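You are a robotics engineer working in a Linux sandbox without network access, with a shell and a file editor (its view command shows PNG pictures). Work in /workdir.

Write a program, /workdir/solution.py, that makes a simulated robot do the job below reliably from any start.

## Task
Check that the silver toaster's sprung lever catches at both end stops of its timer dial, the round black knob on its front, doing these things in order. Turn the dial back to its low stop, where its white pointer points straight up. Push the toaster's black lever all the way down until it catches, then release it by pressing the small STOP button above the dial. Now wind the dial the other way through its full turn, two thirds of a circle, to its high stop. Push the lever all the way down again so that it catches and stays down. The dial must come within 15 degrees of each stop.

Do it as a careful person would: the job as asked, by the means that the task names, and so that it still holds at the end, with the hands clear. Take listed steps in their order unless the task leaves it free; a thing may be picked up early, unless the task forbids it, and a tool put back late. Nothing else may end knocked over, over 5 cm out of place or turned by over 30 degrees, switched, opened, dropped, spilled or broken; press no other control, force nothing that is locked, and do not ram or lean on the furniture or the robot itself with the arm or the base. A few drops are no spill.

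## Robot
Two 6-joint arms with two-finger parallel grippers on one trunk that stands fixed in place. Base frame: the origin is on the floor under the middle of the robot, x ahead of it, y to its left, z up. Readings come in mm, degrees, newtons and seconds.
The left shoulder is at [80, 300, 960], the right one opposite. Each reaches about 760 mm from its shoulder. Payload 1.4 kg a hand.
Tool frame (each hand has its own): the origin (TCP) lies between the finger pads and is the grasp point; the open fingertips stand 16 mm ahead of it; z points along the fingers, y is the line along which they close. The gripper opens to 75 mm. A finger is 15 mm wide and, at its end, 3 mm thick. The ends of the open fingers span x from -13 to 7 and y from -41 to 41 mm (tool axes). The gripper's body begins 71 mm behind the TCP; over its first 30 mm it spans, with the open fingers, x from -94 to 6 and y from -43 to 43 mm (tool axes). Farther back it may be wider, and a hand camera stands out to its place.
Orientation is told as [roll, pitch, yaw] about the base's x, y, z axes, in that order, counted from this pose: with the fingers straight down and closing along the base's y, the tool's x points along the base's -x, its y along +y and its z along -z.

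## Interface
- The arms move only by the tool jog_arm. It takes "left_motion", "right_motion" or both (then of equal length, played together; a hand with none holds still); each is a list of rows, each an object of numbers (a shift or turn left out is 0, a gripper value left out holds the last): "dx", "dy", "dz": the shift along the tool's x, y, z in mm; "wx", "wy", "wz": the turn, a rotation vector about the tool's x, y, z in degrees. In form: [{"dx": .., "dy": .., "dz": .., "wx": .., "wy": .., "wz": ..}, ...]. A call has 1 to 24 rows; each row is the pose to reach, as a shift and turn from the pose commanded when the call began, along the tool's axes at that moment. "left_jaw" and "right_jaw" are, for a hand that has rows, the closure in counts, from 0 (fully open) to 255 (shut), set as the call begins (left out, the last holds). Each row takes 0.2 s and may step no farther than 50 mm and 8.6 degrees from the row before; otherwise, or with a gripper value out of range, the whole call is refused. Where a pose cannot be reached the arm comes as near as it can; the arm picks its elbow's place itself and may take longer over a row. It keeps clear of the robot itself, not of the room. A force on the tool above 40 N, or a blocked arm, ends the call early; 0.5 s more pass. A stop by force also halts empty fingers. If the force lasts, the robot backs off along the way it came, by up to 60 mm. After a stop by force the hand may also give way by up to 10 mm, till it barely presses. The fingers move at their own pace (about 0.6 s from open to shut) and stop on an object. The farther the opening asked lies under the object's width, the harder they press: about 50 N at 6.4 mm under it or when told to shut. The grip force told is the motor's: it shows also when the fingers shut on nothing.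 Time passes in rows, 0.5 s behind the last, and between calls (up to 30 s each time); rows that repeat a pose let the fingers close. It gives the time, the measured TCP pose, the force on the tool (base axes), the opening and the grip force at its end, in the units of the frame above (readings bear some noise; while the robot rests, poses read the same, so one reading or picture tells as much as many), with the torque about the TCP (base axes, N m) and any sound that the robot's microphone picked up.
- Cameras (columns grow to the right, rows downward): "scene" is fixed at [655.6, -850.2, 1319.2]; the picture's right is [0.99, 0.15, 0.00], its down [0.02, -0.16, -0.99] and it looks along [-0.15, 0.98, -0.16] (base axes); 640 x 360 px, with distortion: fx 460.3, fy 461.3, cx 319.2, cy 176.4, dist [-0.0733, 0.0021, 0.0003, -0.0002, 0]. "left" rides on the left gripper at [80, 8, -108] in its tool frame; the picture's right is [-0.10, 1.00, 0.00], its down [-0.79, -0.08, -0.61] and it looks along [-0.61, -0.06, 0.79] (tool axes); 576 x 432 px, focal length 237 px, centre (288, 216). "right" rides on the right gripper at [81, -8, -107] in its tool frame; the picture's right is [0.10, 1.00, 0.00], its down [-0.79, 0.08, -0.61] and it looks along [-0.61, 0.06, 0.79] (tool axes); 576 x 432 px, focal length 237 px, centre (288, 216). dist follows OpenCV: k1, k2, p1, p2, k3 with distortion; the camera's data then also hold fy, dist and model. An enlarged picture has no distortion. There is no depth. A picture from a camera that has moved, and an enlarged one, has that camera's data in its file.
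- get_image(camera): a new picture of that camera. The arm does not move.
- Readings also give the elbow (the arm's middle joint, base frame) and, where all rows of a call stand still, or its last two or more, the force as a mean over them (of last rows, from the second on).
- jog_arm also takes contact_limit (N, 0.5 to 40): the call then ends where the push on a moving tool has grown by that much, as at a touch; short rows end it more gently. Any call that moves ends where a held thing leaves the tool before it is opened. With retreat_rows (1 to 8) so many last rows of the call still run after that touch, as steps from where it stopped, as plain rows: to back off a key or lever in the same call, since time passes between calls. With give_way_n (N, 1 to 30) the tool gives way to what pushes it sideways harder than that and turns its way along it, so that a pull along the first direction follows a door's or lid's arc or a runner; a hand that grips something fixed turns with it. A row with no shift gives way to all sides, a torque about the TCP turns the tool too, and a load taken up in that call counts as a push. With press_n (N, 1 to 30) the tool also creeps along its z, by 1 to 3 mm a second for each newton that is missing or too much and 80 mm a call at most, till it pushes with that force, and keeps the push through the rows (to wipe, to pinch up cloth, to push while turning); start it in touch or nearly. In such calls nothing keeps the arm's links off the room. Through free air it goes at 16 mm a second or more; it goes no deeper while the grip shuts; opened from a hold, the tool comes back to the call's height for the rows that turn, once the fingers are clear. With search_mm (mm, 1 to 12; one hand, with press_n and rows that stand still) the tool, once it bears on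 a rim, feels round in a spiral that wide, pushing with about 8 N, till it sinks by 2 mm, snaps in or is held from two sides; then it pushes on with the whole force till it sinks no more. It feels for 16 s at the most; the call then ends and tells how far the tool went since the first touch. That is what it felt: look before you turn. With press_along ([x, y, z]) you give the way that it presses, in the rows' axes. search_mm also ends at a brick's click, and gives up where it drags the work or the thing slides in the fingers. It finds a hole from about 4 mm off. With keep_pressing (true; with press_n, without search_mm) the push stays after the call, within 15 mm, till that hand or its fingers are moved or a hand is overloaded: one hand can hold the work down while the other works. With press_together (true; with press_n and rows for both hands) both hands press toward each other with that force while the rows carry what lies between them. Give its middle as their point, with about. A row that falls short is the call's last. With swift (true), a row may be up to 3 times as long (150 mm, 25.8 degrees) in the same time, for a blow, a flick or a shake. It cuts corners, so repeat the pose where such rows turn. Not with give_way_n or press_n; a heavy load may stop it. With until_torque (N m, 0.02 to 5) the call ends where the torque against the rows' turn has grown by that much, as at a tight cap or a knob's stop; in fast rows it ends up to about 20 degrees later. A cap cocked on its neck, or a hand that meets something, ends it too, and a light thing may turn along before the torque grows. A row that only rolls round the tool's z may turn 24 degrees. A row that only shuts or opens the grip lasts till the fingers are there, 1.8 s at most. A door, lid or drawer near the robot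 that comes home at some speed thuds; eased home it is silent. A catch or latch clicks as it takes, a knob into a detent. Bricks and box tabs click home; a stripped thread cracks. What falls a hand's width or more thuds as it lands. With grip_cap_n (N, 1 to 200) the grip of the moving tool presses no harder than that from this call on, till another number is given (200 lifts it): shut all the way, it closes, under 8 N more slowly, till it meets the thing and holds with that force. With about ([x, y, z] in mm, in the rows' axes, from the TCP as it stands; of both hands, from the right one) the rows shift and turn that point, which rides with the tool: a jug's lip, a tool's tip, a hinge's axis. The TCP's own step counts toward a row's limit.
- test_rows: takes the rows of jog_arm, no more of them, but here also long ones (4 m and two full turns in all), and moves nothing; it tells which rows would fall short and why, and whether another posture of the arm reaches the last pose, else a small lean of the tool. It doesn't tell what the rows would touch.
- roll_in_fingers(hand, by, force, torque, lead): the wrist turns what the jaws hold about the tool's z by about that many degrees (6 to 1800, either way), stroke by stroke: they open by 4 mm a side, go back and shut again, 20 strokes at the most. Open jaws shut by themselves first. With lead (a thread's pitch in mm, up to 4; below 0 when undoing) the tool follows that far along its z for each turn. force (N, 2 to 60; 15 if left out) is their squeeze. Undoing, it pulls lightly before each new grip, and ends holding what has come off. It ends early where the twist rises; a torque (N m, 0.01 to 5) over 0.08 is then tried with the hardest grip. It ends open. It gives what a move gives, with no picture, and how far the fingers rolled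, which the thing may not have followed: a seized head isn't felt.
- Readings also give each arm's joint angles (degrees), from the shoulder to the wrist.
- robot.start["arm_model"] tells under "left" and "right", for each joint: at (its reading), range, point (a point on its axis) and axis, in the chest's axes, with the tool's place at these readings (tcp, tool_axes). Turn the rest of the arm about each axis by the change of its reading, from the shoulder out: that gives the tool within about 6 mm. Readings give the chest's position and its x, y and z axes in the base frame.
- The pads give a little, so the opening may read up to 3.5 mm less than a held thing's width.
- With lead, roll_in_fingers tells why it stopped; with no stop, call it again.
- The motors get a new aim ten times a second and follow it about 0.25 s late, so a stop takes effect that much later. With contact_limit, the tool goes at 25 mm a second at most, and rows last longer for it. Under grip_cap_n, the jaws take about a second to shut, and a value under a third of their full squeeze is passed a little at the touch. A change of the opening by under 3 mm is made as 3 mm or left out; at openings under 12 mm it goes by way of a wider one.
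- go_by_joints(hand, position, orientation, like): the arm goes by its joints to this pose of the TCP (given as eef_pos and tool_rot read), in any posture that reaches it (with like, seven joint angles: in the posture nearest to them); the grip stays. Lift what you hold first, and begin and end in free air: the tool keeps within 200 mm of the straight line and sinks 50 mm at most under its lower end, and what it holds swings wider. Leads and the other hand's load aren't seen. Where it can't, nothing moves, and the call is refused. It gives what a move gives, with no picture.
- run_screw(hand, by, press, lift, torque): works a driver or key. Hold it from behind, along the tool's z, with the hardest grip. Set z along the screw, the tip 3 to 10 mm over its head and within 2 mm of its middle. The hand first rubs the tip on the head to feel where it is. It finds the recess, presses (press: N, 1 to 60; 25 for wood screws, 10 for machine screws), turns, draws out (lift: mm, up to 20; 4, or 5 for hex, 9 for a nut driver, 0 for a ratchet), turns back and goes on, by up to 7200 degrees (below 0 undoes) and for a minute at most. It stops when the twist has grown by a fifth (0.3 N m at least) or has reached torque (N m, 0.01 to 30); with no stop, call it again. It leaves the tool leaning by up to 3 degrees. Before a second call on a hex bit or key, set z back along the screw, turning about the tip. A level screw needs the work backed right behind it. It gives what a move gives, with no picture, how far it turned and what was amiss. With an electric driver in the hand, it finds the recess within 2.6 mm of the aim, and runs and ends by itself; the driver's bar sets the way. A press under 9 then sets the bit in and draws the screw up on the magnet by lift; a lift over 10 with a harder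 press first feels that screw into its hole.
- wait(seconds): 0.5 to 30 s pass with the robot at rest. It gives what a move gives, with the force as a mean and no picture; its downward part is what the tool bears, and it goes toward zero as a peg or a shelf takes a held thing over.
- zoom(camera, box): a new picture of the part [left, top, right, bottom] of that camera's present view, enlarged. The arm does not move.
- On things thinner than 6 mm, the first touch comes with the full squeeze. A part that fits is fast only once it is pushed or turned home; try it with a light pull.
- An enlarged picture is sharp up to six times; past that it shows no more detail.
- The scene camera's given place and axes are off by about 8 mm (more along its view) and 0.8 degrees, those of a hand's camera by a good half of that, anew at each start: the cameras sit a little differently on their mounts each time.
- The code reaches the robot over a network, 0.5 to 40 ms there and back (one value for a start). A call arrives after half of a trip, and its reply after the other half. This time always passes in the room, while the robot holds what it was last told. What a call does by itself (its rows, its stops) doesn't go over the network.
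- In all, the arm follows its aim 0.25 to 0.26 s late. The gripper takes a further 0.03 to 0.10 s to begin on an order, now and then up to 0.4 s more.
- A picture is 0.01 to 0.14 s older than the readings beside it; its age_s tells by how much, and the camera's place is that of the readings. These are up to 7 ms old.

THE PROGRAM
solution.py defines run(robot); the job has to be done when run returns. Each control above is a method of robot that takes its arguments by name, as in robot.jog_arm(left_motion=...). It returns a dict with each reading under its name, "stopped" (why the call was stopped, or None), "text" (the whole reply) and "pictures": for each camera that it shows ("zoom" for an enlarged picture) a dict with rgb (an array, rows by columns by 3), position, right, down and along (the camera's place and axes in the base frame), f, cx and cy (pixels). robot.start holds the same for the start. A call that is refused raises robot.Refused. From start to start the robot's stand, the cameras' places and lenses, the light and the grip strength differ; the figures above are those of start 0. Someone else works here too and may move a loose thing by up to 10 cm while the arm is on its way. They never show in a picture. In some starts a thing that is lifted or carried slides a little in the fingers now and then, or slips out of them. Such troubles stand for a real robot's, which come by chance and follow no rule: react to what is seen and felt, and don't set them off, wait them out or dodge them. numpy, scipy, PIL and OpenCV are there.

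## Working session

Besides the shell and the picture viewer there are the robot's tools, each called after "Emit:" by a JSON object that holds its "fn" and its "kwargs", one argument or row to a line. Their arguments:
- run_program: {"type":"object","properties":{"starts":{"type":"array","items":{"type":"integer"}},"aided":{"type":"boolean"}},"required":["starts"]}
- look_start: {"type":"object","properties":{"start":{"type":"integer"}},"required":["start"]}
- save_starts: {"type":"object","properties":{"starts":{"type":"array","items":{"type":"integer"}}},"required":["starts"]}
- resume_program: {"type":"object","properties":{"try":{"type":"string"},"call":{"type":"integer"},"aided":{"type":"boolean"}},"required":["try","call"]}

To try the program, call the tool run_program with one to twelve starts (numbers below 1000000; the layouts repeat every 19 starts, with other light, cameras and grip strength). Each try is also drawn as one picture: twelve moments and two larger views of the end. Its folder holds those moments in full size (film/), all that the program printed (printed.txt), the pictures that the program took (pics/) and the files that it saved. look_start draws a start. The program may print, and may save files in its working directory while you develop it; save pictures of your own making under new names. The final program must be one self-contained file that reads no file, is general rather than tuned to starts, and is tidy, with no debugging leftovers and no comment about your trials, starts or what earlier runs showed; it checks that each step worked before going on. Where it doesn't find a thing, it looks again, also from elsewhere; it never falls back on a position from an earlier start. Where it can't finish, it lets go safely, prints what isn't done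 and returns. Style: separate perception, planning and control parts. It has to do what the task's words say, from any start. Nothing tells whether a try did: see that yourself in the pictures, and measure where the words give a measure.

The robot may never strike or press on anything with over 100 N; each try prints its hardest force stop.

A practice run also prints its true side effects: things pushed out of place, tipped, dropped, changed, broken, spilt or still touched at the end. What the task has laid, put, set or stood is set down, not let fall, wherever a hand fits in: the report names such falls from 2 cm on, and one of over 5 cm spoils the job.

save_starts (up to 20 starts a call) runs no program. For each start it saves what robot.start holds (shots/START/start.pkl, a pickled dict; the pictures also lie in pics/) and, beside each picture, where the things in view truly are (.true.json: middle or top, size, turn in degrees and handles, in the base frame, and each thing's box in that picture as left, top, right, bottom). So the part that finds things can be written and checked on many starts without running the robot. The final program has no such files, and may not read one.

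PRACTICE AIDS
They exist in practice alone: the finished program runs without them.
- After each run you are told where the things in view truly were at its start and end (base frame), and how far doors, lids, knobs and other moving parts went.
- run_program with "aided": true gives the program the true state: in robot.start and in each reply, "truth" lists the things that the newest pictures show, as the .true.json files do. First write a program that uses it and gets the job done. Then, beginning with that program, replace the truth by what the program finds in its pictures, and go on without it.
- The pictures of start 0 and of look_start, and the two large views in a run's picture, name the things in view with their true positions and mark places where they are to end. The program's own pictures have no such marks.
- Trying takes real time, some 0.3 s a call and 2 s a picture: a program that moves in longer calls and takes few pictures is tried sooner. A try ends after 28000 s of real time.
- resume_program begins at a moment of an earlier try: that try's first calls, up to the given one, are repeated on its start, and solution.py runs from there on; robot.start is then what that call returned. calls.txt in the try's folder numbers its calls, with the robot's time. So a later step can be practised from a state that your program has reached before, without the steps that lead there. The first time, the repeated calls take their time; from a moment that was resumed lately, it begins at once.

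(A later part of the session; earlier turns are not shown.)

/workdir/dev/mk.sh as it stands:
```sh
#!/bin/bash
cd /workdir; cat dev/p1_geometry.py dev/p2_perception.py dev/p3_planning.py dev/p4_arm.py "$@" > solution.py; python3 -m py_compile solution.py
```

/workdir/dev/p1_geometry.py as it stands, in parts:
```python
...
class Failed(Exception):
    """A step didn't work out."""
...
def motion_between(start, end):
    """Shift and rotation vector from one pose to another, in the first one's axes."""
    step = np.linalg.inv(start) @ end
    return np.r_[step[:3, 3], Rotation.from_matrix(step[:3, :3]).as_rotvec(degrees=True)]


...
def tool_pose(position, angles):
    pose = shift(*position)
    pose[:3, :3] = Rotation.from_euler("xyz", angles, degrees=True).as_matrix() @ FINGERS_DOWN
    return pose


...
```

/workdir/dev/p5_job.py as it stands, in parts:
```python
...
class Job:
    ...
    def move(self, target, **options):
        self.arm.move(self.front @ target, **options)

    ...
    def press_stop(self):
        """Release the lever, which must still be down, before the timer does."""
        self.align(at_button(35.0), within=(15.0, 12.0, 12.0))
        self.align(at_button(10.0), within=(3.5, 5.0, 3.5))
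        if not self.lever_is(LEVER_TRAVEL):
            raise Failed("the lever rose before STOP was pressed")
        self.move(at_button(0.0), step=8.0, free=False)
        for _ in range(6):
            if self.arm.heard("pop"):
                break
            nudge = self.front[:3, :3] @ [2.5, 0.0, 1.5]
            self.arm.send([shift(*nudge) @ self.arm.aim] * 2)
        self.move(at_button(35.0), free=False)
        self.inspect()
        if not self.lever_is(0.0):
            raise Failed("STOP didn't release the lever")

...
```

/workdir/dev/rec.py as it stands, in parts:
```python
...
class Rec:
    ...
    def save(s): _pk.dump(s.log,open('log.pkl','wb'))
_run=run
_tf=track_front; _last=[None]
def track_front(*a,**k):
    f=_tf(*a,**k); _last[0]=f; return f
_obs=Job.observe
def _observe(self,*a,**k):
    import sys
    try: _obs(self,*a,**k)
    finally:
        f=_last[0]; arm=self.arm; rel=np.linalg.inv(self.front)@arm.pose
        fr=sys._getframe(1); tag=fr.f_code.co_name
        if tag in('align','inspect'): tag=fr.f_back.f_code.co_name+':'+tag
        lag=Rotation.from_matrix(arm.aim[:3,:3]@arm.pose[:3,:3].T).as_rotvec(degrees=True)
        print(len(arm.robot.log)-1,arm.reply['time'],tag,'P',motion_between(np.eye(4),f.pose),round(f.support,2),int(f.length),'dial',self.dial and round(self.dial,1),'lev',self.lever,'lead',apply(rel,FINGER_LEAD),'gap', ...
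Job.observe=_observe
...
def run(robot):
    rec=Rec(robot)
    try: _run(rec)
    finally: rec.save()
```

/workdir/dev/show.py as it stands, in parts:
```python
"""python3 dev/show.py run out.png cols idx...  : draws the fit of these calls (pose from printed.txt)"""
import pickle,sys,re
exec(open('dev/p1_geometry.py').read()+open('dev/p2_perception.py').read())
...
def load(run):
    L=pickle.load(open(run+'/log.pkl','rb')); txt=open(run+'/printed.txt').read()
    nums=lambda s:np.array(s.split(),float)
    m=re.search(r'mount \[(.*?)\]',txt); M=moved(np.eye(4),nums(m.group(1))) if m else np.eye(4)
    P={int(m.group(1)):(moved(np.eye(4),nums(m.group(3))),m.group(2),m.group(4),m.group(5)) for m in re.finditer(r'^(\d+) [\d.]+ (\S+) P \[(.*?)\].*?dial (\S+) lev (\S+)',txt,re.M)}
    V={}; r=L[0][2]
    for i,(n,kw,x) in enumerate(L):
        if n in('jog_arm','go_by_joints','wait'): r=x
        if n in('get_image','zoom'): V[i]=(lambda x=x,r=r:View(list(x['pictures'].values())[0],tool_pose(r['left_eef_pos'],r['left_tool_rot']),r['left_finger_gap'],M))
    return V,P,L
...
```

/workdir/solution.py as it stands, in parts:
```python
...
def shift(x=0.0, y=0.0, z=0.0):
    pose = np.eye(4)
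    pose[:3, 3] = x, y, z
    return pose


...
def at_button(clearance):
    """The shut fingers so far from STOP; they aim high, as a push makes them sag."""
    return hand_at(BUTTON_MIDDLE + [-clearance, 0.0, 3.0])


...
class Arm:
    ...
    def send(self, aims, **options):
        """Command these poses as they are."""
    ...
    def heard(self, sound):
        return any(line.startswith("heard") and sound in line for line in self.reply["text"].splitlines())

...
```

```bash
cd /workdir && python3 - <<'EOF'
p='dev/p5_job.py'; s=open(p).read()
old=s[s.index("        for _ in range(6):\n            if self.arm.heard"):s.index("        self.move(at_button(35.0), free=False)")]
new='''        nudge = shift(*self.front[:3, :3] @ [2.5, 0.0, 1.5])
        for _ in range(7):
            released = self.arm.heard("pop")
            self.arm.send([nudge @ self.arm.aim] * 2)    # after the pop, this presses it home
            if released:
                break
'''
open(p,'w').write(s.replace(old,new))
p='dev/rec.py'; s=open(p).read()
s=s.replace("        print(len(arm.robot.log)-1,","        _say(len(arm.robot.log)-1,").replace("_run=run\n","_run=run\n_lines=[]\ndef _say(*a,**k): _lines.append(' '.join(map(str,a)))\n").replace("    finally: rec.save()","    finally: rec.save(); open('obs.txt','w').write('\\n'.join(_lines)+'\\n')")
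open(p,'w').write(s)
p='dev/show.py'; s=open(p).read()
s=s.replace("txt=open(run+'/printed.txt').read()","txt=''.join(open(f).read() for f in (run+'/printed.txt',run+'/obs.txt') if os.path.exists(f))").replace("import pickle,sys,re","import pickle,sys,re,os")
open(p,'w').write(s)
EOF
dev/mk.sh dev/p5_job.py dev/rec.py; sed -n '/def press_stop/,/def latch_and_release/p' solution.py
```

```text
    def press_stop(self):
        """Release the lever, which must still be down, before the timer does."""
        self.align(at_button(35.0), within=(15.0, 12.0, 12.0))
        self.align(at_button(10.0), within=(3.5, 5.0, 3.5))
        if not self.lever_is(LEVER_TRAVEL):
            raise Failed("the lever rose before STOP was pressed")
        self.move(at_button(0.0), step=8.0, free=False)
        nudge = shift(*self.front[:3, :3] @ [2.5, 0.0, 1.5])
        for _ in range(7):
            released = self.arm.heard("pop")
            self.arm.send([nudge @ self.arm.aim] * 2)    # after the pop, this presses it home
            if released:
                break
        self.move(at_button(35.0), free=False)
        self.inspect()
        if not self.lever_is(0.0):
            raise Failed("STOP didn't release the lever")

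    def latch_and_release(self):
```

Emit:
{"fn": "run_program", "kwargs": {
  "starts": [14,15,16,17,18,1234]
}}

```text
start 14: the program ran to its end; ended at 170 s after 97 calls; force stops 0; side effects: none; picture: runs/009_start14/film.png
truly, at the start (base frame, mm): browning dial middle [592.0, 47.0, 971.0], turned to 100.0 degrees (shut 0.0, open 240.0); toaster lever middle [684.0, 103.0, 1054.0], slid to -0.0 (shut 0.0, open 55.0); toaster cancel button middle [595.0, 47.0, 1026.0], slid to -0.0 (shut 0.0, open 2.0); dishwasher power button middle [325.0, -349.0, 752.0], slid to -0.0 (shut 0.0, open 2.0); dishwasher start button middle [325.0, -409.0, 752.0], slid to -0.0 (shut 0.0, open 2.0); leftover egg roll middle [559.0, 420.0, 934.0], turned -90.0 degrees; side plate middle [580.0, 420.0, 924.0], turned -90.0 degrees; dishwasher program dial middle [323.0, -582.0, 762.0], turned to -0.0 degrees (shut 0.0, open 240.0); leftover egg roll middle [597.0, 420.0, 934.0], turned -90.0 degrees; left hot plate knob middle [607.0, -175.0, 944.0], turned to 0.0 degrees (shut 0.0, open 165.0); dishwasher door middle [353.0, -434.0, 496.0], turned to -0.0 degrees (shut 0.0, open 88.0)
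truly, at the end (base frame, mm): browning dial middle [592.0, 47.0, 971.0], turned to 240.0 degrees (shut 0.0, open 240.0); toaster lever middle [684.0, 103.0, 999.0], slid to 54.5 (shut 0.0, open 55.0); toaster cancel button middle [595.0, 47.0, 1026.0], slid to -0.0 (shut 0.0, open 2.0); dishwasher power button middle [325.0, -349.0, 752.0], slid to -0.0 (shut 0.0, open 2.0); dishwasher start button middle [325.0, -409.0, 752.0], slid to -0.0 (shut 0.0, open 2.0); dishwasher program dial middle [323.0, -582.0, 762.0], turned to -0.0 degrees (shut 0.0, open 240.0); left hot plate knob middle [607.0, -175.0, 944.0], turned to 0.0 degrees (shut 0.0, open 165.0); toaster middle [740.0, 92.0, 1016.0], turned -90.0 degrees; leftover egg roll middle [559.0, 420.0, 934.0], turned -90.0 degrees; red kettle middle [744.0, -195.0, 1075.0], turned -28.0 degrees; kettle lid middle [755.0, -175.0, 1112.0], turned -28.0 degrees; dishwasher door middle [353.0, -434.0, 496.0], turned to -0.0 degrees (shut 0.0, open 88.0); side plate middle [580.0, 420.0, 924.0], turned -90.0 degrees; leftover egg roll middle [597.0, 420.0, 934.0], turned -90.0 degrees
truly, parts that move: browning dial turns from 0 (shut) to 240 (open) degrees: 100 at the start, -0 to 240 on the way, 240 at the end; toaster lever slides from 0 (shut) to 55 (open) mm: -0 at the start, -0 to 54.8 on the way, 54.5 at the end; toaster cancel button slides from 0 (shut) to 2 (open) mm: -0 at the start, -0 to 1.9 on the way, -0 at the end; dishwasher power button slides from 0 (shut) to 2 (open) mm: -0 at the start, -0 to -0 on the way, -0 at the end; dishwasher start button slides from 0 (shut) to 2 (open) mm: -0 at the start, -0 to -0 on the way, -0 at the end; dishwasher program dial turns from 0 (shut) to 240 (open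) degrees: -0 at the start, -0 to -0 on the way, -0 at the end; left hot plate knob turns from 0 (shut) to 165 (open) degrees: 0 at the start, 0 to 0 on the way, 0 at the end; dishwasher door turns from 0 (shut) to 88 (open) degrees: -0 at the start, -0 to -0 on the way, -0 at the end
mount [ 1.4  0.4 -5.  -0.4 -0.2  0. ]
search [(0.95, 462), (0.95, 462), (0.92, 300), (0.53, 229), (0.52, 235), (0.5, 226)] [600.1  55.  969.3   3.    0.4   0.4]
      ! 24 46.6 None ["left hand out of reach, approached as far as the arm can: row 1 (row 1: the arm can't take that pose from this posture; short by 0.0 mm and 4.0 degree"]
      ! 42 71.0 None ['heard: pop']
      ! 43 71.9 None ['heard: click']
Done: the lever caught at both end stops of the dial.

start 15: the program ran to its end; ended at 174 s after 98 calls; force stops 0; side effects: none; picture: runs/009_start15/film.png
truly, at the start (base frame, mm): browning dial middle [592.0, -3.0, 971.0], turned to 100.0 degrees (shut 0.0, open 240.0); toaster lever middle [684.0, 53.0, 1054.0], slid to -0.0 (shut 0.0, open 55.0); toaster cancel button middle [595.0, -3.0, 1026.0], slid to -0.0 (shut 0.0, open 2.0); dishwasher power button middle [325.0, -399.0, 752.0], slid to -0.0 (shut 0.0, open 2.0); dishwasher start button middle [325.0, -459.0, 752.0], slid to -0.0 (shut 0.0, open 2.0); leftover egg roll middle [559.0, 370.0, 934.0], turned -90.0 degrees; side plate middle [580.0, 370.0, 924.0], turned -90.0 degrees; leftover egg roll middle [597.0, 370.0, 934.0], turned -90.0 degrees; left hot plate knob middle [607.0, -225.0, 944.0], turned to 0.0 degrees (shut 0.0, open 165.0); right hot plate knob middle [607.0, -410.0, 944.0], turned to 0.0 degrees (shut 0.0, open 165.0); dishwasher program dial middle [323.0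, -632.0, 762.0], turned to -0.0 degrees (shut 0.0, open 240.0); dishwasher door middle [353.0, -484.0, 496.0], turned to -0.0 degrees (shut 0.0, open 88.0)
truly, at the end (base frame, mm): browning dial middle [592.0, -3.0, 971.0], turned to 237.6 degrees (shut 0.0, open 240.0); toaster lever middle [684.0, 53.0, 999.0], slid to 54.5 (shut 0.0, open 55.0); toaster cancel button middle [595.0, -3.0, 1026.0], slid to -0.0 (shut 0.0, open 2.0); dishwasher power button middle [325.0, -399.0, 752.0], slid to -0.0 (shut 0.0, open 2.0); dishwasher start button middle [325.0, -459.0, 752.0], slid to -0.0 (shut 0.0, open 2.0); left hot plate knob middle [607.0, -225.0, 944.0], turned to 0.0 degrees (shut 0.0, open 165.0); toaster middle [740.0, 42.0, 1016.0], turned -90.0 degrees; right hot plate knob middle [607.0, -410.0, 944.0], turned to 0.0 degrees (shut 0.0, open 165.0); dishwasher program dial middle [323.0, -632.0, 762.0], turned to -0.0 degrees (shut 0.0, open 240.0); leftover egg roll middle [559.0, 370.0, 934.0], turned -90.0 degrees; kettle lid middle [755.0, -225.0, 1112.0], turned -28.0 degrees; red kettle middle [744.0, -245.0, 1075.0], turned -28.0 degrees; side plate middle [580.0, 370.0, 924.0], turned -90.0 degrees; leftover egg roll middle [597.0, 370.0, 934.0], turned -90.0 degrees; dishwasher door middle [353.0, -484.0, 496.0], turned to -0.0 degrees (shut 0.0, open 88.0)
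truly, parts that move: browning dial turns from 0 (shut) to 240 (open) degrees: 100 at the start, -0 to 240 on the way, 237.6 at the end; toaster lever slides from 0 (shut) to 55 (open) mm: -0 at the start, -0 to 54.8 on the way, 54.5 at the end; toaster cancel button slides from 0 (shut) to 2 (open) mm: -0 at the start, -0 to 1.8 on the way, -0 at the end; dishwasher power button slides from 0 (shut) to 2 (open) mm: -0 at the start, -0 to -0 on the way, -0 at the end; dishwasher start button slides from 0 (shut) to 2 (open) mm: -0 at the start, -0 to -0 on the way, -0 at the end; left hot plate knob turns from 0 (shut) to 165 (open) degrees: 0 at the start, 0 to 0 on the way, 0 at the end; right hot plate knob turns from 0 (shut) to 165 (open) degrees: 0 at the start, 0 to 0 on the way, 0 at the end; dishwasher program dial turns from 0 (shut) to 240 (open) degrees: -0 at the start, -0 to -0 on the way, -0 at the end
mount [ 0.8 -1.4 -0.  -0.5 -0.1  0.3]
search [(0.96, 465), (0.96, 463), (0.72, 360), (0.44, 217), (0.43, 219), (0.43, 213)] [597.2  -4.9 970.7   2.    3.   -1.2]
      ! 24 47.0 None ["left hand out of reach, approached as far as the arm can: row 1 (row 1: the arm can't take that pose from this posture; short by 0.0 mm and 4.0 degree"]
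      ! 43 72.4 None ['heard: pop, click']
Done: the lever caught at both end stops of the dial.

start 16: the program ran to its end; ended at 172 s after 98 calls; force stops 0; side effects: none; picture: runs/009_start16/film.png
truly, at the start (base frame, mm): browning dial middle [592.0, 47.0, 971.0], turned to 100.0 degrees (shut 0.0, open 240.0); toaster lever middle [684.0, 103.0, 1054.0], slid to -0.0 (shut 0.0, open 55.0); toaster cancel button middle [595.0, 47.0, 1026.0], slid to -0.0 (shut 0.0, open 2.0); dishwasher power button middle [325.0, -349.0, 752.0], slid to -0.0 (shut 0.0, open 2.0); dishwasher start button middle [325.0, -409.0, 752.0], slid to -0.0 (shut 0.0, open 2.0); leftover egg roll middle [559.0, 420.0, 934.0], turned -90.0 degrees; side plate middle [580.0, 420.0, 924.0], turned -90.0 degrees; dishwasher program dial middle [323.0, -582.0, 762.0], turned to -0.0 degrees (shut 0.0, open 240.0); right hot plate knob middle [607.0, -360.0, 944.0], turned to 0.0 degrees (shut 0.0, open 165.0); leftover egg roll middle [597.0, 420.0, 934.0], turned -90.0 degrees; left hot plate knob middle [607.0, -175.0, 944.0], turned to 0.0 degrees (shut 0.0, open 165.0); dishwasher door middle [353.0, -434.0, 496.0], turned to -0.0 degrees (shut 0.0, open 88.0)
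truly, at the end (base frame, mm): browning dial middle [592.0, 47.0, 971.0], turned to 240.0 degrees (shut 0.0, open 240.0); toaster lever middle [684.0, 103.0, 999.0], slid to 54.5 (shut 0.0, open 55.0); toaster cancel button middle [595.0, 47.0, 1026.0], slid to -0.0 (shut 0.0, open 2.0); dishwasher power button middle [325.0, -349.0, 752.0], slid to -0.0 (shut 0.0, open 2.0); dishwasher start button middle [325.0, -409.0, 752.0], slid to -0.0 (shut 0.0, open 2.0); dishwasher program dial middle [323.0, -582.0, 762.0], turned to -0.0 degrees (shut 0.0, open 240.0); right hot plate knob middle [607.0, -360.0, 944.0], turned to 0.0 degrees (shut 0.0, open 165.0); toaster middle [740.0, 93.0, 1016.0], turned -90.0 degrees; left hot plate knob middle [607.0, -175.0, 944.0], turned to 0.0 degrees (shut 0.0, open 165.0); leftover egg roll middle [559.0, 420.0, 934.0], turned -90.0 degrees; side plate middle [580.0, 420.0, 924.0], turned -90.0 degrees; kettle lid middle [755.0, -175.0, 1112.0], turned -28.0 degrees; red kettle middle [744.0, -195.0, 1075.0], turned -28.0 degrees; leftover egg roll middle [597.0, 420.0, 934.0], turned -90.0 degrees; dishwasher door middle [353.0, -434.0, 496.0], turned to -0.0 degrees (shut 0.0, open 88.0)
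truly, parts that move: browning dial turns from 0 (shut) to 240 (open) degrees: 100 at the start, -0 to 240 on the way, 240 at the end; toaster lever slides from 0 (shut) to 55 (open) mm: -0 at the start, -0 to 54.8 on the way, 54.5 at the end; toaster cancel button slides from 0 (shut) to 2 (open) mm: -0 at the start, -0 to 2.1 on the way, -0 at the end; dishwasher power button slides from 0 (shut) to 2 (open) mm: -0 at the start, -0 to -0 on the way, -0 at the end; dishwasher start button slides from 0 (shut) to 2 (open) mm: -0 at the start, -0 to -0 on the way, -0 at the end; dishwasher program dial turns from 0 (shut) to 240 (open) degrees: -0 at the start, -0 to -0 on the way, -0 at the end; right hot plate knob turns from 0 (shut) to 165 (open) degrees: 0 at the start, 0 to 0 on the way, 0 at the end; left hot plate knob turns from 0 (shut) to 165 (open) degrees: 0 at the start, 0 to 0 on the way, 0 at the end
mount [ 0.4 -3.7 -5.5 -0.2 -0.1  0. ]
search [(0.94, 459), (0.94, 459), (0.94, 459), (0.54, 219), (0.54, 220), (0.39, 193)] [596.1  39.  972.4  -1.6   1.4  -2.1]
      ! 43 71.6 None ['heard: pop, click']
Done: the lever caught at both end stops of the dial.

start 17: the program ran to its end; ended at 173 s after 98 calls; force stops 0; side effects: none; picture: runs/009_start17/film.png
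truly, at the start (base frame, mm): browning dial middle [592.0, 47.0, 971.0], turned to 100.0 degrees (shut 0.0, open 240.0); toaster lever middle [684.0, 103.0, 1054.0], slid to -0.0 (shut 0.0, open 55.0); toaster cancel button middle [595.0, 47.0, 1026.0], slid to -0.0 (shut 0.0, open 2.0); dishwasher power button middle [325.0, -349.0, 752.0], slid to -0.0 (shut 0.0, open 2.0); dishwasher start button middle [325.0, -409.0, 752.0], slid to -0.0 (shut 0.0, open 2.0); leftover egg roll middle [559.0, 420.0, 934.0], turned -90.0 degrees; side plate middle [580.0, 420.0, 924.0], turned -90.0 degrees; dishwasher program dial middle [323.0, -582.0, 762.0], turned to -0.0 degrees (shut 0.0, open 240.0); leftover egg roll middle [597.0, 420.0, 934.0], turned -90.0 degrees; left hot plate knob middle [607.0, -175.0, 944.0], turned to 0.0 degrees (shut 0.0, open 165.0); dishwasher door middle [353.0, -434.0, 496.0], turned to -0.0 degrees (shut 0.0, open 88.0)
truly, at the end (base frame, mm): browning dial middle [592.0, 47.0, 971.0], turned to 240.0 degrees (shut 0.0, open 240.0); toaster lever middle [684.0, 103.0, 999.0], slid to 54.5 (shut 0.0, open 55.0); toaster cancel button middle [595.0, 47.0, 1026.0], slid to -0.0 (shut 0.0, open 2.0); dishwasher power button middle [325.0, -349.0, 752.0], slid to -0.0 (shut 0.0, open 2.0); dishwasher start button middle [325.0, -409.0, 752.0], slid to -0.0 (shut 0.0, open 2.0); dishwasher program dial middle [323.0, -582.0, 762.0], turned to -0.0 degrees (shut 0.0, open 240.0); toaster middle [740.0, 92.0, 1016.0], turned -90.0 degrees; left hot plate knob middle [607.0, -175.0, 944.0], turned to 0.0 degrees (shut 0.0, open 165.0); leftover egg roll middle [559.0, 420.0, 934.0], turned -90.0 degrees; red kettle middle [744.0, -195.0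, 1075.0], turned -28.0 degrees; kettle lid middle [755.0, -175.0, 1112.0], turned -28.0 degrees; side plate middle [580.0, 420.0, 924.0], turned -90.0 degrees; dishwasher door middle [353.0, -434.0, 496.0], turned to -0.0 degrees (shut 0.0, open 88.0); leftover egg roll middle [597.0, 420.0, 934.0], turned -90.0 degrees
truly, parts that move: browning dial turns from 0 (shut) to 240 (open) degrees: 100 at the start, -0 to 240 on the way, 240 at the end; toaster lever slides from 0 (shut) to 55 (open) mm: -0 at the start, -0 to 54.8 on the way, 54.5 at the end; toaster cancel button slides from 0 (shut) to 2 (open) mm: -0 at the start, -0 to 2.3 on the way, -0 at the end; dishwasher power button slides from 0 (shut) to 2 (open) mm: -0 at the start, -0 to -0 on the way, -0 at the end; dishwasher start button slides from 0 (shut) to 2 (open) mm: -0 at the start, -0 to -0 on the way, -0 at the end; dishwasher program dial turns from 0 (shut) to 240 (open) degrees: -0 at the start, -0 to -0 on the way, -0 at the end; left hot plate knob turns from 0 (shut) to 165 (open) degrees: 0 at the start, 0 to 0 on the way, 0 at the end; dishwasher door turns from 0 (shut) to 88 (open) degrees: -0 at the start, -0 to -0 on the way, -0 at the end
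mount [ 3.   1.8 -4.7 -0.5 -0.1  0.1]
search [(0.95, 463), (0.94, 462), (0.94, 462), (0.49, 246), (0.47, 238), (0.44, 211)] [596.4  42.1 980.5  -3.2   0.5   0.1]
      ! 43 71.9 None ['heard: pop, click']
      ! 83 148.4 None ["left hand out of reach, approached as far as the arm can: row 1 (row 1: the arm can't take that pose from this posture; short by 0.0 mm and 5.0 degree"]
Done: the lever caught at both end stops of the dial.

start 18: the program ran to its end; ended at 176 s after 102 calls; force stops 0; side effects: none; picture: runs/009_start18/film.png
truly, at the start (base frame, mm): browning dial middle [592.0, 47.0, 971.0], turned to 100.0 degrees (shut 0.0, open 240.0); toaster lever middle [684.0, 103.0, 1054.0], slid to -0.0 (shut 0.0, open 55.0); toaster cancel button middle [595.0, 47.0, 1026.0], slid to -0.0 (shut 0.0, open 2.0); dishwasher power button middle [325.0, -349.0, 752.0], slid to -0.0 (shut 0.0, open 2.0); dishwasher start button middle [325.0, -409.0, 752.0], slid to -0.0 (shut 0.0, open 2.0); leftover egg roll middle [559.0, 420.0, 934.0], turned -90.0 degrees; side plate middle [580.0, 420.0, 924.0], turned -90.0 degrees; dishwasher program dial middle [323.0, -582.0, 762.0], turned to -0.0 degrees (shut 0.0, open 240.0); right hot plate knob middle [607.0, -360.0, 944.0], turned to 0.0 degrees (shut 0.0, open 165.0); leftover egg roll middle [597.0, 420.0, 934.0], turned -90.0 degrees; left hot plate knob middle [607.0, -175.0, 944.0], turned to 0.0 degrees (shut 0.0, open 165.0); dishwasher door middle [353.0, -434.0, 496.0], turned to -0.0 degrees (shut 0.0, open 88.0)
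truly, at the end (base frame, mm): browning dial middle [592.0, 47.0, 971.0], turned to 240.0 degrees (shut 0.0, open 240.0); toaster lever middle [684.0, 103.0, 999.0], slid to 54.5 (shut 0.0, open 55.0); toaster cancel button middle [595.0, 47.0, 1026.0], slid to -0.0 (shut 0.0, open 2.0); dishwasher power button middle [325.0, -349.0, 752.0], slid to -0.0 (shut 0.0, open 2.0); dishwasher start button middle [325.0, -409.0, 752.0], slid to -0.0 (shut 0.0, open 2.0); dishwasher program dial middle [323.0, -582.0, 762.0], turned to -0.0 degrees (shut 0.0, open 240.0); right hot plate knob middle [607.0, -360.0, 944.0], turned to 0.0 degrees (shut 0.0, open 165.0); toaster middle [740.0, 93.0, 1016.0], turned -90.0 degrees; left hot plate knob middle [607.0, -175.0, 944.0], turned to 0.0 degrees (shut 0.0, open 165.0); leftover egg roll middle [559.0, 420.0, 934.0], turned -90.0 degrees; kettle lid middle [755.0, -175.0, 1112.0], turned -28.0 degrees; red kettle middle [744.0, -195.0, 1075.0], turned -28.0 degrees; dishwasher door middle [353.0, -434.0, 496.0], turned to -0.0 degrees (shut 0.0, open 88.0); side plate middle [580.0, 420.0, 924.0], turned -90.0 degrees; leftover egg roll middle [597.0, 420.0, 934.0], turned -90.0 degrees
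truly, parts that move: browning dial turns from 0 (shut) to 240 (open) degrees: 100 at the start, -0 to 240 on the way, 240 at the end; toaster lever slides from 0 (shut) to 55 (open) mm: -0 at the start, -0 to 54.8 on the way, 54.5 at the end; toaster cancel button slides from 0 (shut) to 2 (open) mm: -0 at the start, -0 to 2.3 on the way, -0 at the end; dishwasher power button slides from 0 (shut) to 2 (open) mm: -0 at the start, -0 to -0 on the way, -0 at the end; dishwasher start button slides from 0 (shut) to 2 (open) mm: -0 at the start, -0 to -0 on the way, -0 at the end; dishwasher program dial turns from 0 (shut) to 240 (open) degrees: -0 at the start, -0 to -0 on the way, -0 at the end; right hot plate knob turns from 0 (shut) to 165 (open) degrees: 0 at the start, 0 to 0 on the way, 0 at the end; left hot plate knob turns from 0 (shut) to 165 (open) degrees: 0 at the start, 0 to 0 on the way, 0 at the end
mount [-0.3 -2.6  0.3 -0.2 -0.  -0.1]
search [(0.94, 456), (0.93, 454), (0.93, 454), (0.52, 213), (0.52, 219), (0.48, 220)] [600.4  50.5 966.7   1.6   0.8  -0. ]
      ! 47 76.0 None ['heard: pop, click']
Done: the lever caught at both end stops of the dial.

start 1234: the program ran to its end; ended at 173 s after 98 calls; force stops 0; side effects: none; picture: runs/009_start1234/film.png
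truly, at the start (base frame, mm): browning dial middle [592.0, 47.0, 971.0], turned to 100.0 degrees (shut 0.0, open 240.0); toaster lever middle [684.0, 103.0, 1054.0], slid to -0.0 (shut 0.0, open 55.0); toaster cancel button middle [595.0, 47.0, 1026.0], slid to -0.0 (shut 0.0, open 2.0); dishwasher power button middle [325.0, -349.0, 752.0], slid to -0.0 (shut 0.0, open 2.0); dishwasher start button middle [325.0, -409.0, 752.0], slid to -0.0 (shut 0.0, open 2.0); leftover egg roll middle [559.0, 420.0, 934.0], turned -90.0 degrees; side plate middle [580.0, 420.0, 924.0], turned -90.0 degrees; dishwasher program dial middle [323.0, -582.0, 762.0], turned to -0.0 degrees (shut 0.0, open 240.0); right hot plate knob middle [607.0, -360.0, 944.0], turned to 0.0 degrees (shut 0.0, open 165.0); leftover egg roll middle [597.0, 420.0, 934.0], turned -90.0 degrees; left hot plate knob middle [607.0, -175.0, 944.0], turned to 0.0 degrees (shut 0.0, open 165.0); dishwasher door middle [353.0, -434.0, 496.0], turned to -0.0 degrees (shut 0.0, open 88.0)
truly, at the end (base frame, mm): browning dial middle [592.0, 47.0, 971.0], turned to 240.0 degrees (shut 0.0, open 240.0); toaster lever middle [684.0, 103.0, 999.0], slid to 54.5 (shut 0.0, open 55.0); toaster cancel button middle [595.0, 47.0, 1026.0], slid to -0.0 (shut 0.0, open 2.0); dishwasher power button middle [325.0, -349.0, 752.0], slid to -0.0 (shut 0.0, open 2.0); dishwasher start button middle [325.0, -409.0, 752.0], slid to -0.0 (shut 0.0, open 2.0); dishwasher program dial middle [323.0, -582.0, 762.0], turned to -0.0 degrees (shut 0.0, open 240.0); right hot plate knob middle [607.0, -360.0, 944.0], turned to 0.0 degrees (shut 0.0, open 165.0); left hot plate knob middle [607.0, -175.0, 944.0], turned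 to 0.0 degrees (shut 0.0, open 165.0); toaster middle [740.0, 92.0, 1016.0], turned -90.0 degrees; leftover egg roll middle [559.0, 420.0, 934.0], turned -90.0 degrees; red kettle middle [744.0, -195.0, 1075.0], turned -28.0 degrees; kettle lid middle [755.0, -175.0, 1112.0], turned -28.0 degrees; dishwasher door middle [353.0, -434.0, 496.0], turned to -0.0 degrees (shut 0.0, open 88.0); side plate middle [580.0, 420.0, 924.0], turned -90.0 degrees; leftover egg roll middle [597.0, 420.0, 934.0], turned -90.0 degrees
truly, parts that move: browning dial turns from 0 (shut) to 240 (open) degrees: 100 at the start, -0 to 240 on the way, 240 at the end; toaster lever slides from 0 (shut) to 55 (open) mm: -0 at the start, -0 to 54.8 on the way, 54.5 at the end; toaster cancel button slides from 0 (shut) to 2 (open) mm: -0 at the start, -0 to 2.4 on the way, -0 at the end; dishwasher power button slides from 0 (shut) to 2 (open) mm: -0 at the start, -0 to -0 on the way, -0 at the end; dishwasher start button slides from 0 (shut) to 2 (open) mm: -0 at the start, -0 to -0 on the way, -0 at the end; dishwasher program dial turns from 0 (shut) to 240 (open) degrees: -0 at the start, -0 to -0 on the way, -0 at the end; right hot plate knob turns from 0 (shut) to 165 (open) degrees: 0 at the start, 0 to 0 on the way, 0 at the end; left hot plate knob turns from 0 (shut) to 165 (open) degrees: 0 at the start, 0 to 0 on the way, 0 at the end
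mount [ 1.2 -1.  -2.  -0.   0.1 -0.2]
search [(0.96, 471), (0.96, 468), (0.94, 309), (0.48, 243), (0.48, 231), (0.4, 201)] [601.1  50.7 967.    1.6   1.    0.6]
      ! 24 47.1 None ["left hand out of reach, approached as far as the arm can: row 1 (row 1: the arm can't take that pose from this posture; short by 0.0 mm and 3.0 degree"]
      ! 43 72.8 None ['heard: pop, click']
Done: the lever caught at both end stops of the dial.
```

```bash
cd /workdir && python3 - <<'EOF'
import pickle,glob,numpy as np,re
exec(open('dev/p1_geometry.py').read())
np.set_printoptions(precision=1,suppress=True,linewidth=200)
for d in sorted(glob.glob('runs/009_*')):
    L=pickle.load(open(d+'/log.pkl','rb')); out=[]
    for i,(n,kw,r) in enumerate(L):
        if n=='jog_arm' and kw.get('left_jaw')==146 and L[i-1][0]=='jog_arm' and 6<L[i-1][2]['left_finger_gap']<15:
            p=lambda r:tool_pose(r['left_eef_pos'],r['left_tool_rot']); m=motion_between(p(L[i-1][2]),p(r))
            out.append((i,'NOTE' if 'out of reach' in r['text'] else '-',round(float(np.linalg.norm(m[:3])),1),round(float(np.linalg.norm(m[3:])),1)))
    S=[(float(l.split(']')[1].split()[0]),int(l.split(']')[1].split()[1])) for l in open(d+'/obs.txt') if ' P [' in l]
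    F=max(np.linalg.norm(r['left_ft_force']) for n,kw,r in L if n=='jog_arm')
    print(d,out,'min support',min(S),'min len',min(s[1] for s in S),'max F',round(F,1))
EOF
cat > dev/inject.py <<'EOF'


# ---- development: one injected failure in each step
_count={'path':0,'stop':0,'lever':0}
_sp=stroke_path
def stroke_path(*a):
    _count['path']+=1
    if _count['path'] in (1,4): raise Failed('injected, gripping the dial')
    return _sp(*a)
_ab=at_button
def at_button(c):
    if c==0.0:
        _count['stop']+=1
        if _count['stop']==1: raise Failed('injected, before STOP')
    return _ab(c)
_ol=over_lever
def over_lever(h,back=0.0):
    if h<0 and _count['path']>=5:
        _count['lever']+=1
        if _count['lever']==1: h=-25.0     # a push that falls short
    return _ol(h,back)
EOF
dev/mk.sh dev/p5_job.py dev/rec.py dev/inject.py
```

```text
runs/009_start1234 [(24, 'NOTE', 0.6, 0.6), (61, '-', 0.2, 0.4), (83, '-', 1.1, 1.2)] min support (0.77, 351) min len 124 max F 11.4
runs/009_start14 [(24, 'NOTE', 0.6, 0.6), (60, '-', 2.6, 0.9), (82, '-', 1.7, 2.2)] min support (0.76, 352) min len 129 max F 9.9
runs/009_start15 [(24, 'NOTE', 1.2, 0.7), (61, '-', 1.9, 0.4), (83, '-', 2.0, 2.2)] min support (0.68, 91) min len 91 max F 12.2
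runs/009_start16 [(24, '-', 2.1, 1.2), (61, '-', 0.3, 0.5), (83, '-', 1.5, 2.2)] min support (0.78, 355) min len 96 max F 11.2
runs/009_start17 [(24, '-', 3.0, 1.9), (61, '-', 1.1, 0.1), (83, 'NOTE', 2.4, 1.6)] min support (0.77, 355) min len 117 max F 10.0
runs/009_start18 [(24, '-', 0.6, 0.5), (65, '-', 0.6, 0.3), (87, '-', 0.8, 1.8)] min support (0.85, 117) min len 117 max F 9.6
```

Emit:
{"fn": "run_program", "kwargs": {
  "starts": [10,12]
}}

```text
start 10: the program ran to its end; ended at 312 s after 190 calls; force stops 0; side effects: none; picture: runs/010_start10/film.png
truly, at the start (base frame, mm): browning dial middle [592.0, -3.0, 971.0], turned to 100.0 degrees (shut 0.0, open 240.0); toaster lever middle [684.0, 53.0, 1054.0], slid to -0.0 (shut 0.0, open 55.0); toaster cancel button middle [595.0, -3.0, 1026.0], slid to -0.0 (shut 0.0, open 2.0); dishwasher power button middle [325.0, -399.0, 752.0], slid to -0.0 (shut 0.0, open 2.0); dishwasher start button middle [325.0, -459.0, 752.0], slid to -0.0 (shut 0.0, open 2.0); leftover egg roll middle [559.0, 370.0, 934.0], turned -90.0 degrees; side plate middle [580.0, 370.0, 924.0], turned -90.0 degrees; leftover egg roll middle [597.0, 370.0, 934.0], turned -90.0 degrees; left hot plate knob middle [607.0, -225.0, 944.0], turned to 0.0 degrees (shut 0.0, open 165.0); right hot plate knob middle [607.0, -410.0, 944.0], turned to 0.0 degrees (shut 0.0, open 165.0); dishwasher door middle [353.0, -484.0, 496.0], turned to -0.0 degrees (shut 0.0, open 88.0)
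truly, at the end (base frame, mm): browning dial middle [592.0, -2.0, 971.0], turned to 240.0 degrees (shut 0.0, open 240.0); toaster lever middle [684.0, 54.0, 999.0], slid to 54.5 (shut 0.0, open 55.0); toaster cancel button middle [595.0, -2.0, 1026.0], slid to -0.0 (shut 0.0, open 2.0); dishwasher power button middle [325.0, -399.0, 752.0], slid to -0.0 (shut 0.0, open 2.0); dishwasher start button middle [325.0, -459.0, 752.0], slid to -0.0 (shut 0.0, open 2.0); left hot plate knob middle [607.0, -225.0, 944.0], turned to 0.0 degrees (shut 0.0, open 165.0); toaster middle [740.0, 43.0, 1016.0], turned -90.0 degrees; right hot plate knob middle [607.0, -410.0, 944.0], turned to 0.0 degrees (shut 0.0, open 165.0); leftover egg roll middle [559.0, 370.0, 934.0], turned -90.0 degrees; kettle lid middle [755.0, -225.0, 1112.0], turned -28.0 degrees; red kettle middle [744.0, -245.0, 1075.0], turned -28.0 degrees; side plate middle [580.0, 370.0, 924.0], turned -90.0 degrees; leftover egg roll middle [597.0, 370.0, 934.0], turned -90.0 degrees; dishwasher door middle [353.0, -484.0, 496.0], turned to -0.0 degrees (shut 0.0, open 88.0)
truly, parts that move: browning dial turns from 0 (shut) to 240 (open) degrees: 100 at the start, -0 to 240 on the way, 240 at the end; toaster lever slides from 0 (shut) to 55 (open) mm: -0 at the start, -0 to 54.8 on the way, 54.5 at the end; toaster cancel button slides from 0 (shut) to 2 (open) mm: -0 at the start, -0 to 1.6 on the way, -0 at the end; dishwasher power button slides from 0 (shut) to 2 (open) mm: -0 at the start, -0 to -0 on the way, -0 at the end; dishwasher start button slides from 0 (shut) to 2 (open) mm: -0 at the start, -0 to -0 on the way, -0 at the end; left hot plate knob turns from 0 (shut) to 165 (open) degrees: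 0 at the start, 0 to 0 on the way, 0 at the end; right hot plate knob turns from 0 (shut) to 165 (open) degrees: 0 at the start, 0 to 0 on the way, 0 at the end; dishwasher door turns from 0 (shut) to 88 (open) degrees: -0 at the start, -0 to -0 on the way, -0 at the end
mount [ 4.   1.4  2.1 -0.2  0.  -0.2]
search [(0.95, 460), (0.95, 460), (0.95, 460), (0.73, 364), (0.71, 358), (0.7, 346)] [598.3  -9.3 977.4  -4.5   4.1  -0.5]
Trouble in turning the dial to its low stop: injected, gripping the dial
search [(0.93, 439), (0.93, 436), (0.93, 436), (0.71, 330), (0.7, 327), (0.58, 280)] [599.6  -8.1 977.2  -4.7   3.4   1.5]
Trouble in latching the lever and releasing it with STOP: injected, before STOP
search [(0.97, 319), (0.97, 319), (0.97, 318), (0.65, 217), (0.61, 201), (0.6, 195)] [600.7  -8.8 977.   -4.9   2.9   0.2]
      ! 86 133.5 None ['heard: pop, click']
Trouble in winding the dial to its high stop: injected, gripping the dial
search [(0.93, 427), (0.93, 426), (0.93, 426), (0.73, 331), (0.72, 328), (0.71, 322)] [598.4  -9.4 977.5  -4.7   3.6   1.2]
      ! 157 260.8 None ["left hand out of reach, approached as far as the arm can: row 1 (row 1: the arm can't take that pose from this posture; short by 0.0 mm and 6.0 degree"]
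Trouble in latching the lever again: the lever didn't catch
search [(0.95, 433), (0.94, 435), (0.94, 433), (0.7, 337), (0.7, 336), (0.69, 333)] [598.5  -9.8 977.4  -4.5   3.9   0.3]
Done: the lever caught at both end stops of the dial.

start 12: the program ran to its end; ended at 307 s after 183 calls; force stops 0; side effects: none; picture: runs/010_start12/film.png
truly, at the start (base frame, mm): browning dial middle [642.0, 47.0, 971.0], turned to 100.0 degrees (shut 0.0, open 240.0); toaster lever middle [734.0, 103.0, 1054.0], slid to -0.0 (shut 0.0, open 55.0); toaster cancel button middle [645.0, 47.0, 1026.0], slid to -0.0 (shut 0.0, open 2.0); dishwasher power button middle [375.0, -349.0, 752.0], slid to -0.0 (shut 0.0, open 2.0); dishwasher start button middle [375.0, -409.0, 752.0], slid to -0.0 (shut 0.0, open 2.0); dishwasher program dial middle [373.0, -582.0, 762.0], turned to -0.0 degrees (shut 0.0, open 240.0); leftover egg roll middle [609.0, 420.0, 934.0], turned -90.0 degrees; side plate middle [630.0, 420.0, 924.0], turned -90.0 degrees; right hot plate knob middle [657.0, -360.0, 944.0], turned to 0.0 degrees (shut 0.0, open 165.0); left hot plate knob middle [657.0, -175.0, 944.0], turned to 0.0 degrees (shut 0.0, open 165.0); dishwasher door middle [403.0, -434.0, 496.0], turned to -0.0 degrees (shut 0.0, open 88.0)
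truly, at the end (base frame, mm): browning dial middle [642.0, 47.0, 971.0], turned to 240.0 degrees (shut 0.0, open 240.0); toaster lever middle [734.0, 103.0, 999.0], slid to 54.5 (shut 0.0, open 55.0); toaster cancel button middle [645.0, 47.0, 1026.0], slid to -0.0 (shut 0.0, open 2.0); dishwasher power button middle [375.0, -349.0, 752.0], slid to -0.0 (shut 0.0, open 2.0); dishwasher start button middle [375.0, -409.0, 752.0], slid to -0.0 (shut 0.0, open 2.0); dishwasher program dial middle [373.0, -582.0, 762.0], turned to -0.0 degrees (shut 0.0, open 240.0); left hot plate knob middle [657.0, -175.0, 944.0], turned to 0.0 degrees (shut 0.0, open 165.0); toaster middle [790.0, 92.0, 1016.0], turned -90.0 degrees; right hot plate knob middle [657.0, -360.0, 944.0], turned to 0.0 degrees (shut 0.0, open 165.0); leftover egg roll middle [609.0, 420.0, 934.0], turned -90.0 degrees; red kettle middle [794.0, -195.0, 1075.0], turned -28.0 degrees; kettle lid middle [805.0, -175.0, 1112.0], turned -28.0 degrees; side plate middle [630.0, 420.0, 924.0], turned -90.0 degrees; leftover egg roll middle [647.0, 420.0, 934.0], turned -90.0 degrees; dishwasher door middle [403.0, -434.0, 496.0], turned to -0.0 degrees (shut 0.0, open 88.0)
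truly, parts that move: browning dial turns from 0 (shut) to 240 (open) degrees: 100 at the start, -0 to 240 on the way, 240 at the end; toaster lever slides from 0 (shut) to 55 (open) mm: -0 at the start, -0 to 54.8 on the way, 54.5 at the end; toaster cancel button slides from 0 (shut) to 2 (open) mm: -0 at the start, -0 to 1.8 on the way, -0 at the end; dishwasher power button slides from 0 (shut) to 2 (open) mm: -0 at the start, -0 to -0 on the way, -0 at the end; dishwasher start button slides from 0 (shut) to 2 (open) mm: -0 at the start, -0 to -0 on the way, -0 at the end; dishwasher program dial turns from 0 (shut) to 240 (open) degrees: -0 at the start, -0 to -0 on the way, -0 at the end; right hot plate knob turns from 0 (shut) to 165 (open) degrees: 0 at the start, 0 to 0 on the way, 0 at the end; left hot plate knob turns from 0 (shut) to 165 (open) degrees: 0 at the start, 0 to 0 on the way, 0 at the end
mount [ 7.   3.6 -6.5 -0.4  0.1 -0.1]
search [(0.95, 460), (0.95, 460), (0.95, 460), (0.92, 301), (0.61, 201), (0.61, 204)] [649.5  48.4 982.4  -2.4   0.3   2. ]
Trouble in turning the dial to its low stop: injected, gripping the dial
search [(0.96, 403), (0.96, 403), (0.95, 402), (0.5, 235), (0.53, 180), (0.47, 222)] [650.   49.8 982.   -2.4   1.2   0.3]
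Trouble in latching the lever and releasing it with STOP: injected, before STOP
search [(0.98, 424), (0.98, 423), (0.98, 421), (0.7, 294), (0.65, 285), (0.62, 202)] [649.5  48.1 982.3  -2.6   1.9   0.9]
      ! 83 131.0 None ['heard: pop']
      ! 84 132.0 None ['heard: click']
Trouble in winding the dial to its high stop: injected, gripping the dial
search [(0.97, 394), (0.97, 394), (0.74, 319), (0.47, 234), (0.47, 234), (0.47, 231)] [649.9  47.8 982.3  -2.3   2.    2.4]
Trouble in latching the lever again: the lever didn't catch
search [(0.94, 373), (0.94, 372), (0.87, 226), (0.5, 220), (0.49, 211), (0.46, 220)] [649.2  47.9 982.4  -2.5   2.1   2. ]
Done: the lever caught at both end stops of the dial.
```

```bash
cd /workdir && python3 - <<'EOF'
import glob
R=[]
for d in sorted(glob.glob('runs/009_*')+glob.glob('runs/010_*')):
    for l in open(d+'/obs.txt'):
        if ' P [' in l:
            s,n=l.split(']')[1].split()[:2]; R.append((float(s),int(n),d[5:],l.split()[0],l.split()[2],l.split('P [')[1].split(']')[0]))
for r in sorted(R)[:8]: print(r)
print()
for r in sorted(R,key=lambda r:r[1])[:8]: print(r)
specs=[f'{r[2]}:{r[3]}' for r in sorted(R)[:2]+[r for r in sorted(R,key=lambda r:r[1])[1:5]]]
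open('/tmp/specs','w').write(' '.join(specs))
EOF
python3 dev/show.py pics/s.png 3 $(cat /tmp/specs); grep -A3 -B3 " 0.68 91" runs/009_start15/obs.txt | cut -c1-150
```

```text
(0.68, 91, '009_start15', '73', 'rehearse', '599.5  -2.4 977.2  -3.    0.4  -1.5')
(0.75, 378, '010_start10', '79', 'find_toaster:inspect', '599.8  -7.1 973.5  -4.9   1.8   0.9')
(0.76, 352, '009_start14', '40', 'press_stop:align', '598.9  51.8 972.6   3.4  -0.6   0.9')
(0.77, 235, '010_start12', '62', 'latch_lever', '650.7  42.1 980.4  -1.6  -1.3   1.1')
(0.77, 351, '009_start1234', '38', 'press_stop:align', '599.9  48.8 969.2   1.6   0.3   0.1')
(0.77, 355, '009_start17', '38', 'press_stop:align', '596.4  41.1 977.6  -2.8  -1.3   0.7')
(0.77, 370, '010_start10', '189', 'latch_and_leave:inspect', '598.2  -9.6 974.4  -4.9   1.6   0.3')
(0.78, 355, '009_start16', '40', 'press_stop:align', '599.6  47.8 975.   -1.3  -0.5  -1.4')

(0.68, 91, '009_start15', '73', 'rehearse', '599.5  -2.4 977.2  -3.    0.4  -1.5')
(0.84, 96, '009_start16', '73', 'rehearse', '597.9  47.9 977.8  -0.3  -0.1  -1.9')
(0.9, 115, '009_start16', '79', 'stroke:align', '594.1  51.5 977.6  -0.2  -1.6  -2. ')
(0.84, 117, '009_start15', '79', 'stroke:align', '597.3  -1.7 975.6   1.8  -1.3  -0.1')
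(0.91, 117, '009_start17', '73', 'rehearse', '596.5  47.3 980.   -3.   -0.4   0.3')
(0.85, 117, '009_start18', '77', 'rehearse', '601.8  49.7 968.4   2.5   1.1  -0.4')
(0.86, 120, '010_start12', '113', 'rehearse', '646.7  48.1 979.7  -6.4  -1.1   1.5')
(0.88, 120, '010_start12', '140', 'rehearse', '647.   48.4 979.7  -6.   -1.1   1.2')
66 113.6 turn_dial:inspect P [598.7  -0.1 975.7   1.4  -0.2  -1.4] 0.89 450 dial 84.0 lev 0.0 lead [-80.2  12.7  86.6] gap 0.0 lag [-1.1  1.1  5. ] [-
69 120.3 rehearse P [596.8  -5.3 974.4   1.4   0.4  -0.6] 0.9 379 dial 84.0 lev 0.0 lead [-51.9   7.   13.2] gap 31.8 lag [-0.9 -0.1 -6. ] [0.7 0.3 0.
71 124.5 rehearse P [599.4  -2.5 976.1   1.3   0.3  -0.8] 0.95 363 dial 85.3 lev -0.5 lead [-55.2  -2.5  12.1] gap 31.8 lag [0.4 0.9 5.9] [-1.2 -0.6 -
73 128.7 rehearse P [599.5  -2.4 977.2  -3.    0.4  -1.5] 0.68 91 dial 85.3 lev None lead [-53.1  -2.8  12.4] gap 31.8 lag [-0.5  1.   7. ] [-1.  -0.5
75 132.9 rehearse P [596.9  -1.8 976.3   1.5  -1.2  -0.2] 0.97 171 dial 85.3 lev None lead [-50.3   0.4  16.2] gap 31.8 lag [-0.6  0.8 -5.7] [-0.   0.
77 134.5 stroke:align P [597.8  -1.8 975.6   1.9  -1.3  -0.2] 0.88 166 dial 85.3 lev None lead [-26.6  -1.8  -1.1] gap 31.8 lag [ 2.8  1.1 -3.9] [0.3 
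79 136.3 stroke:align P [597.3  -1.7 975.6   1.8  -1.3  -0.1] 0.84 117 dial 85.3 lev None lead [-11.7  -2.1   0.3] gap 31.8 lag [ 2.1  0.  -5. ] [ 0.6
```

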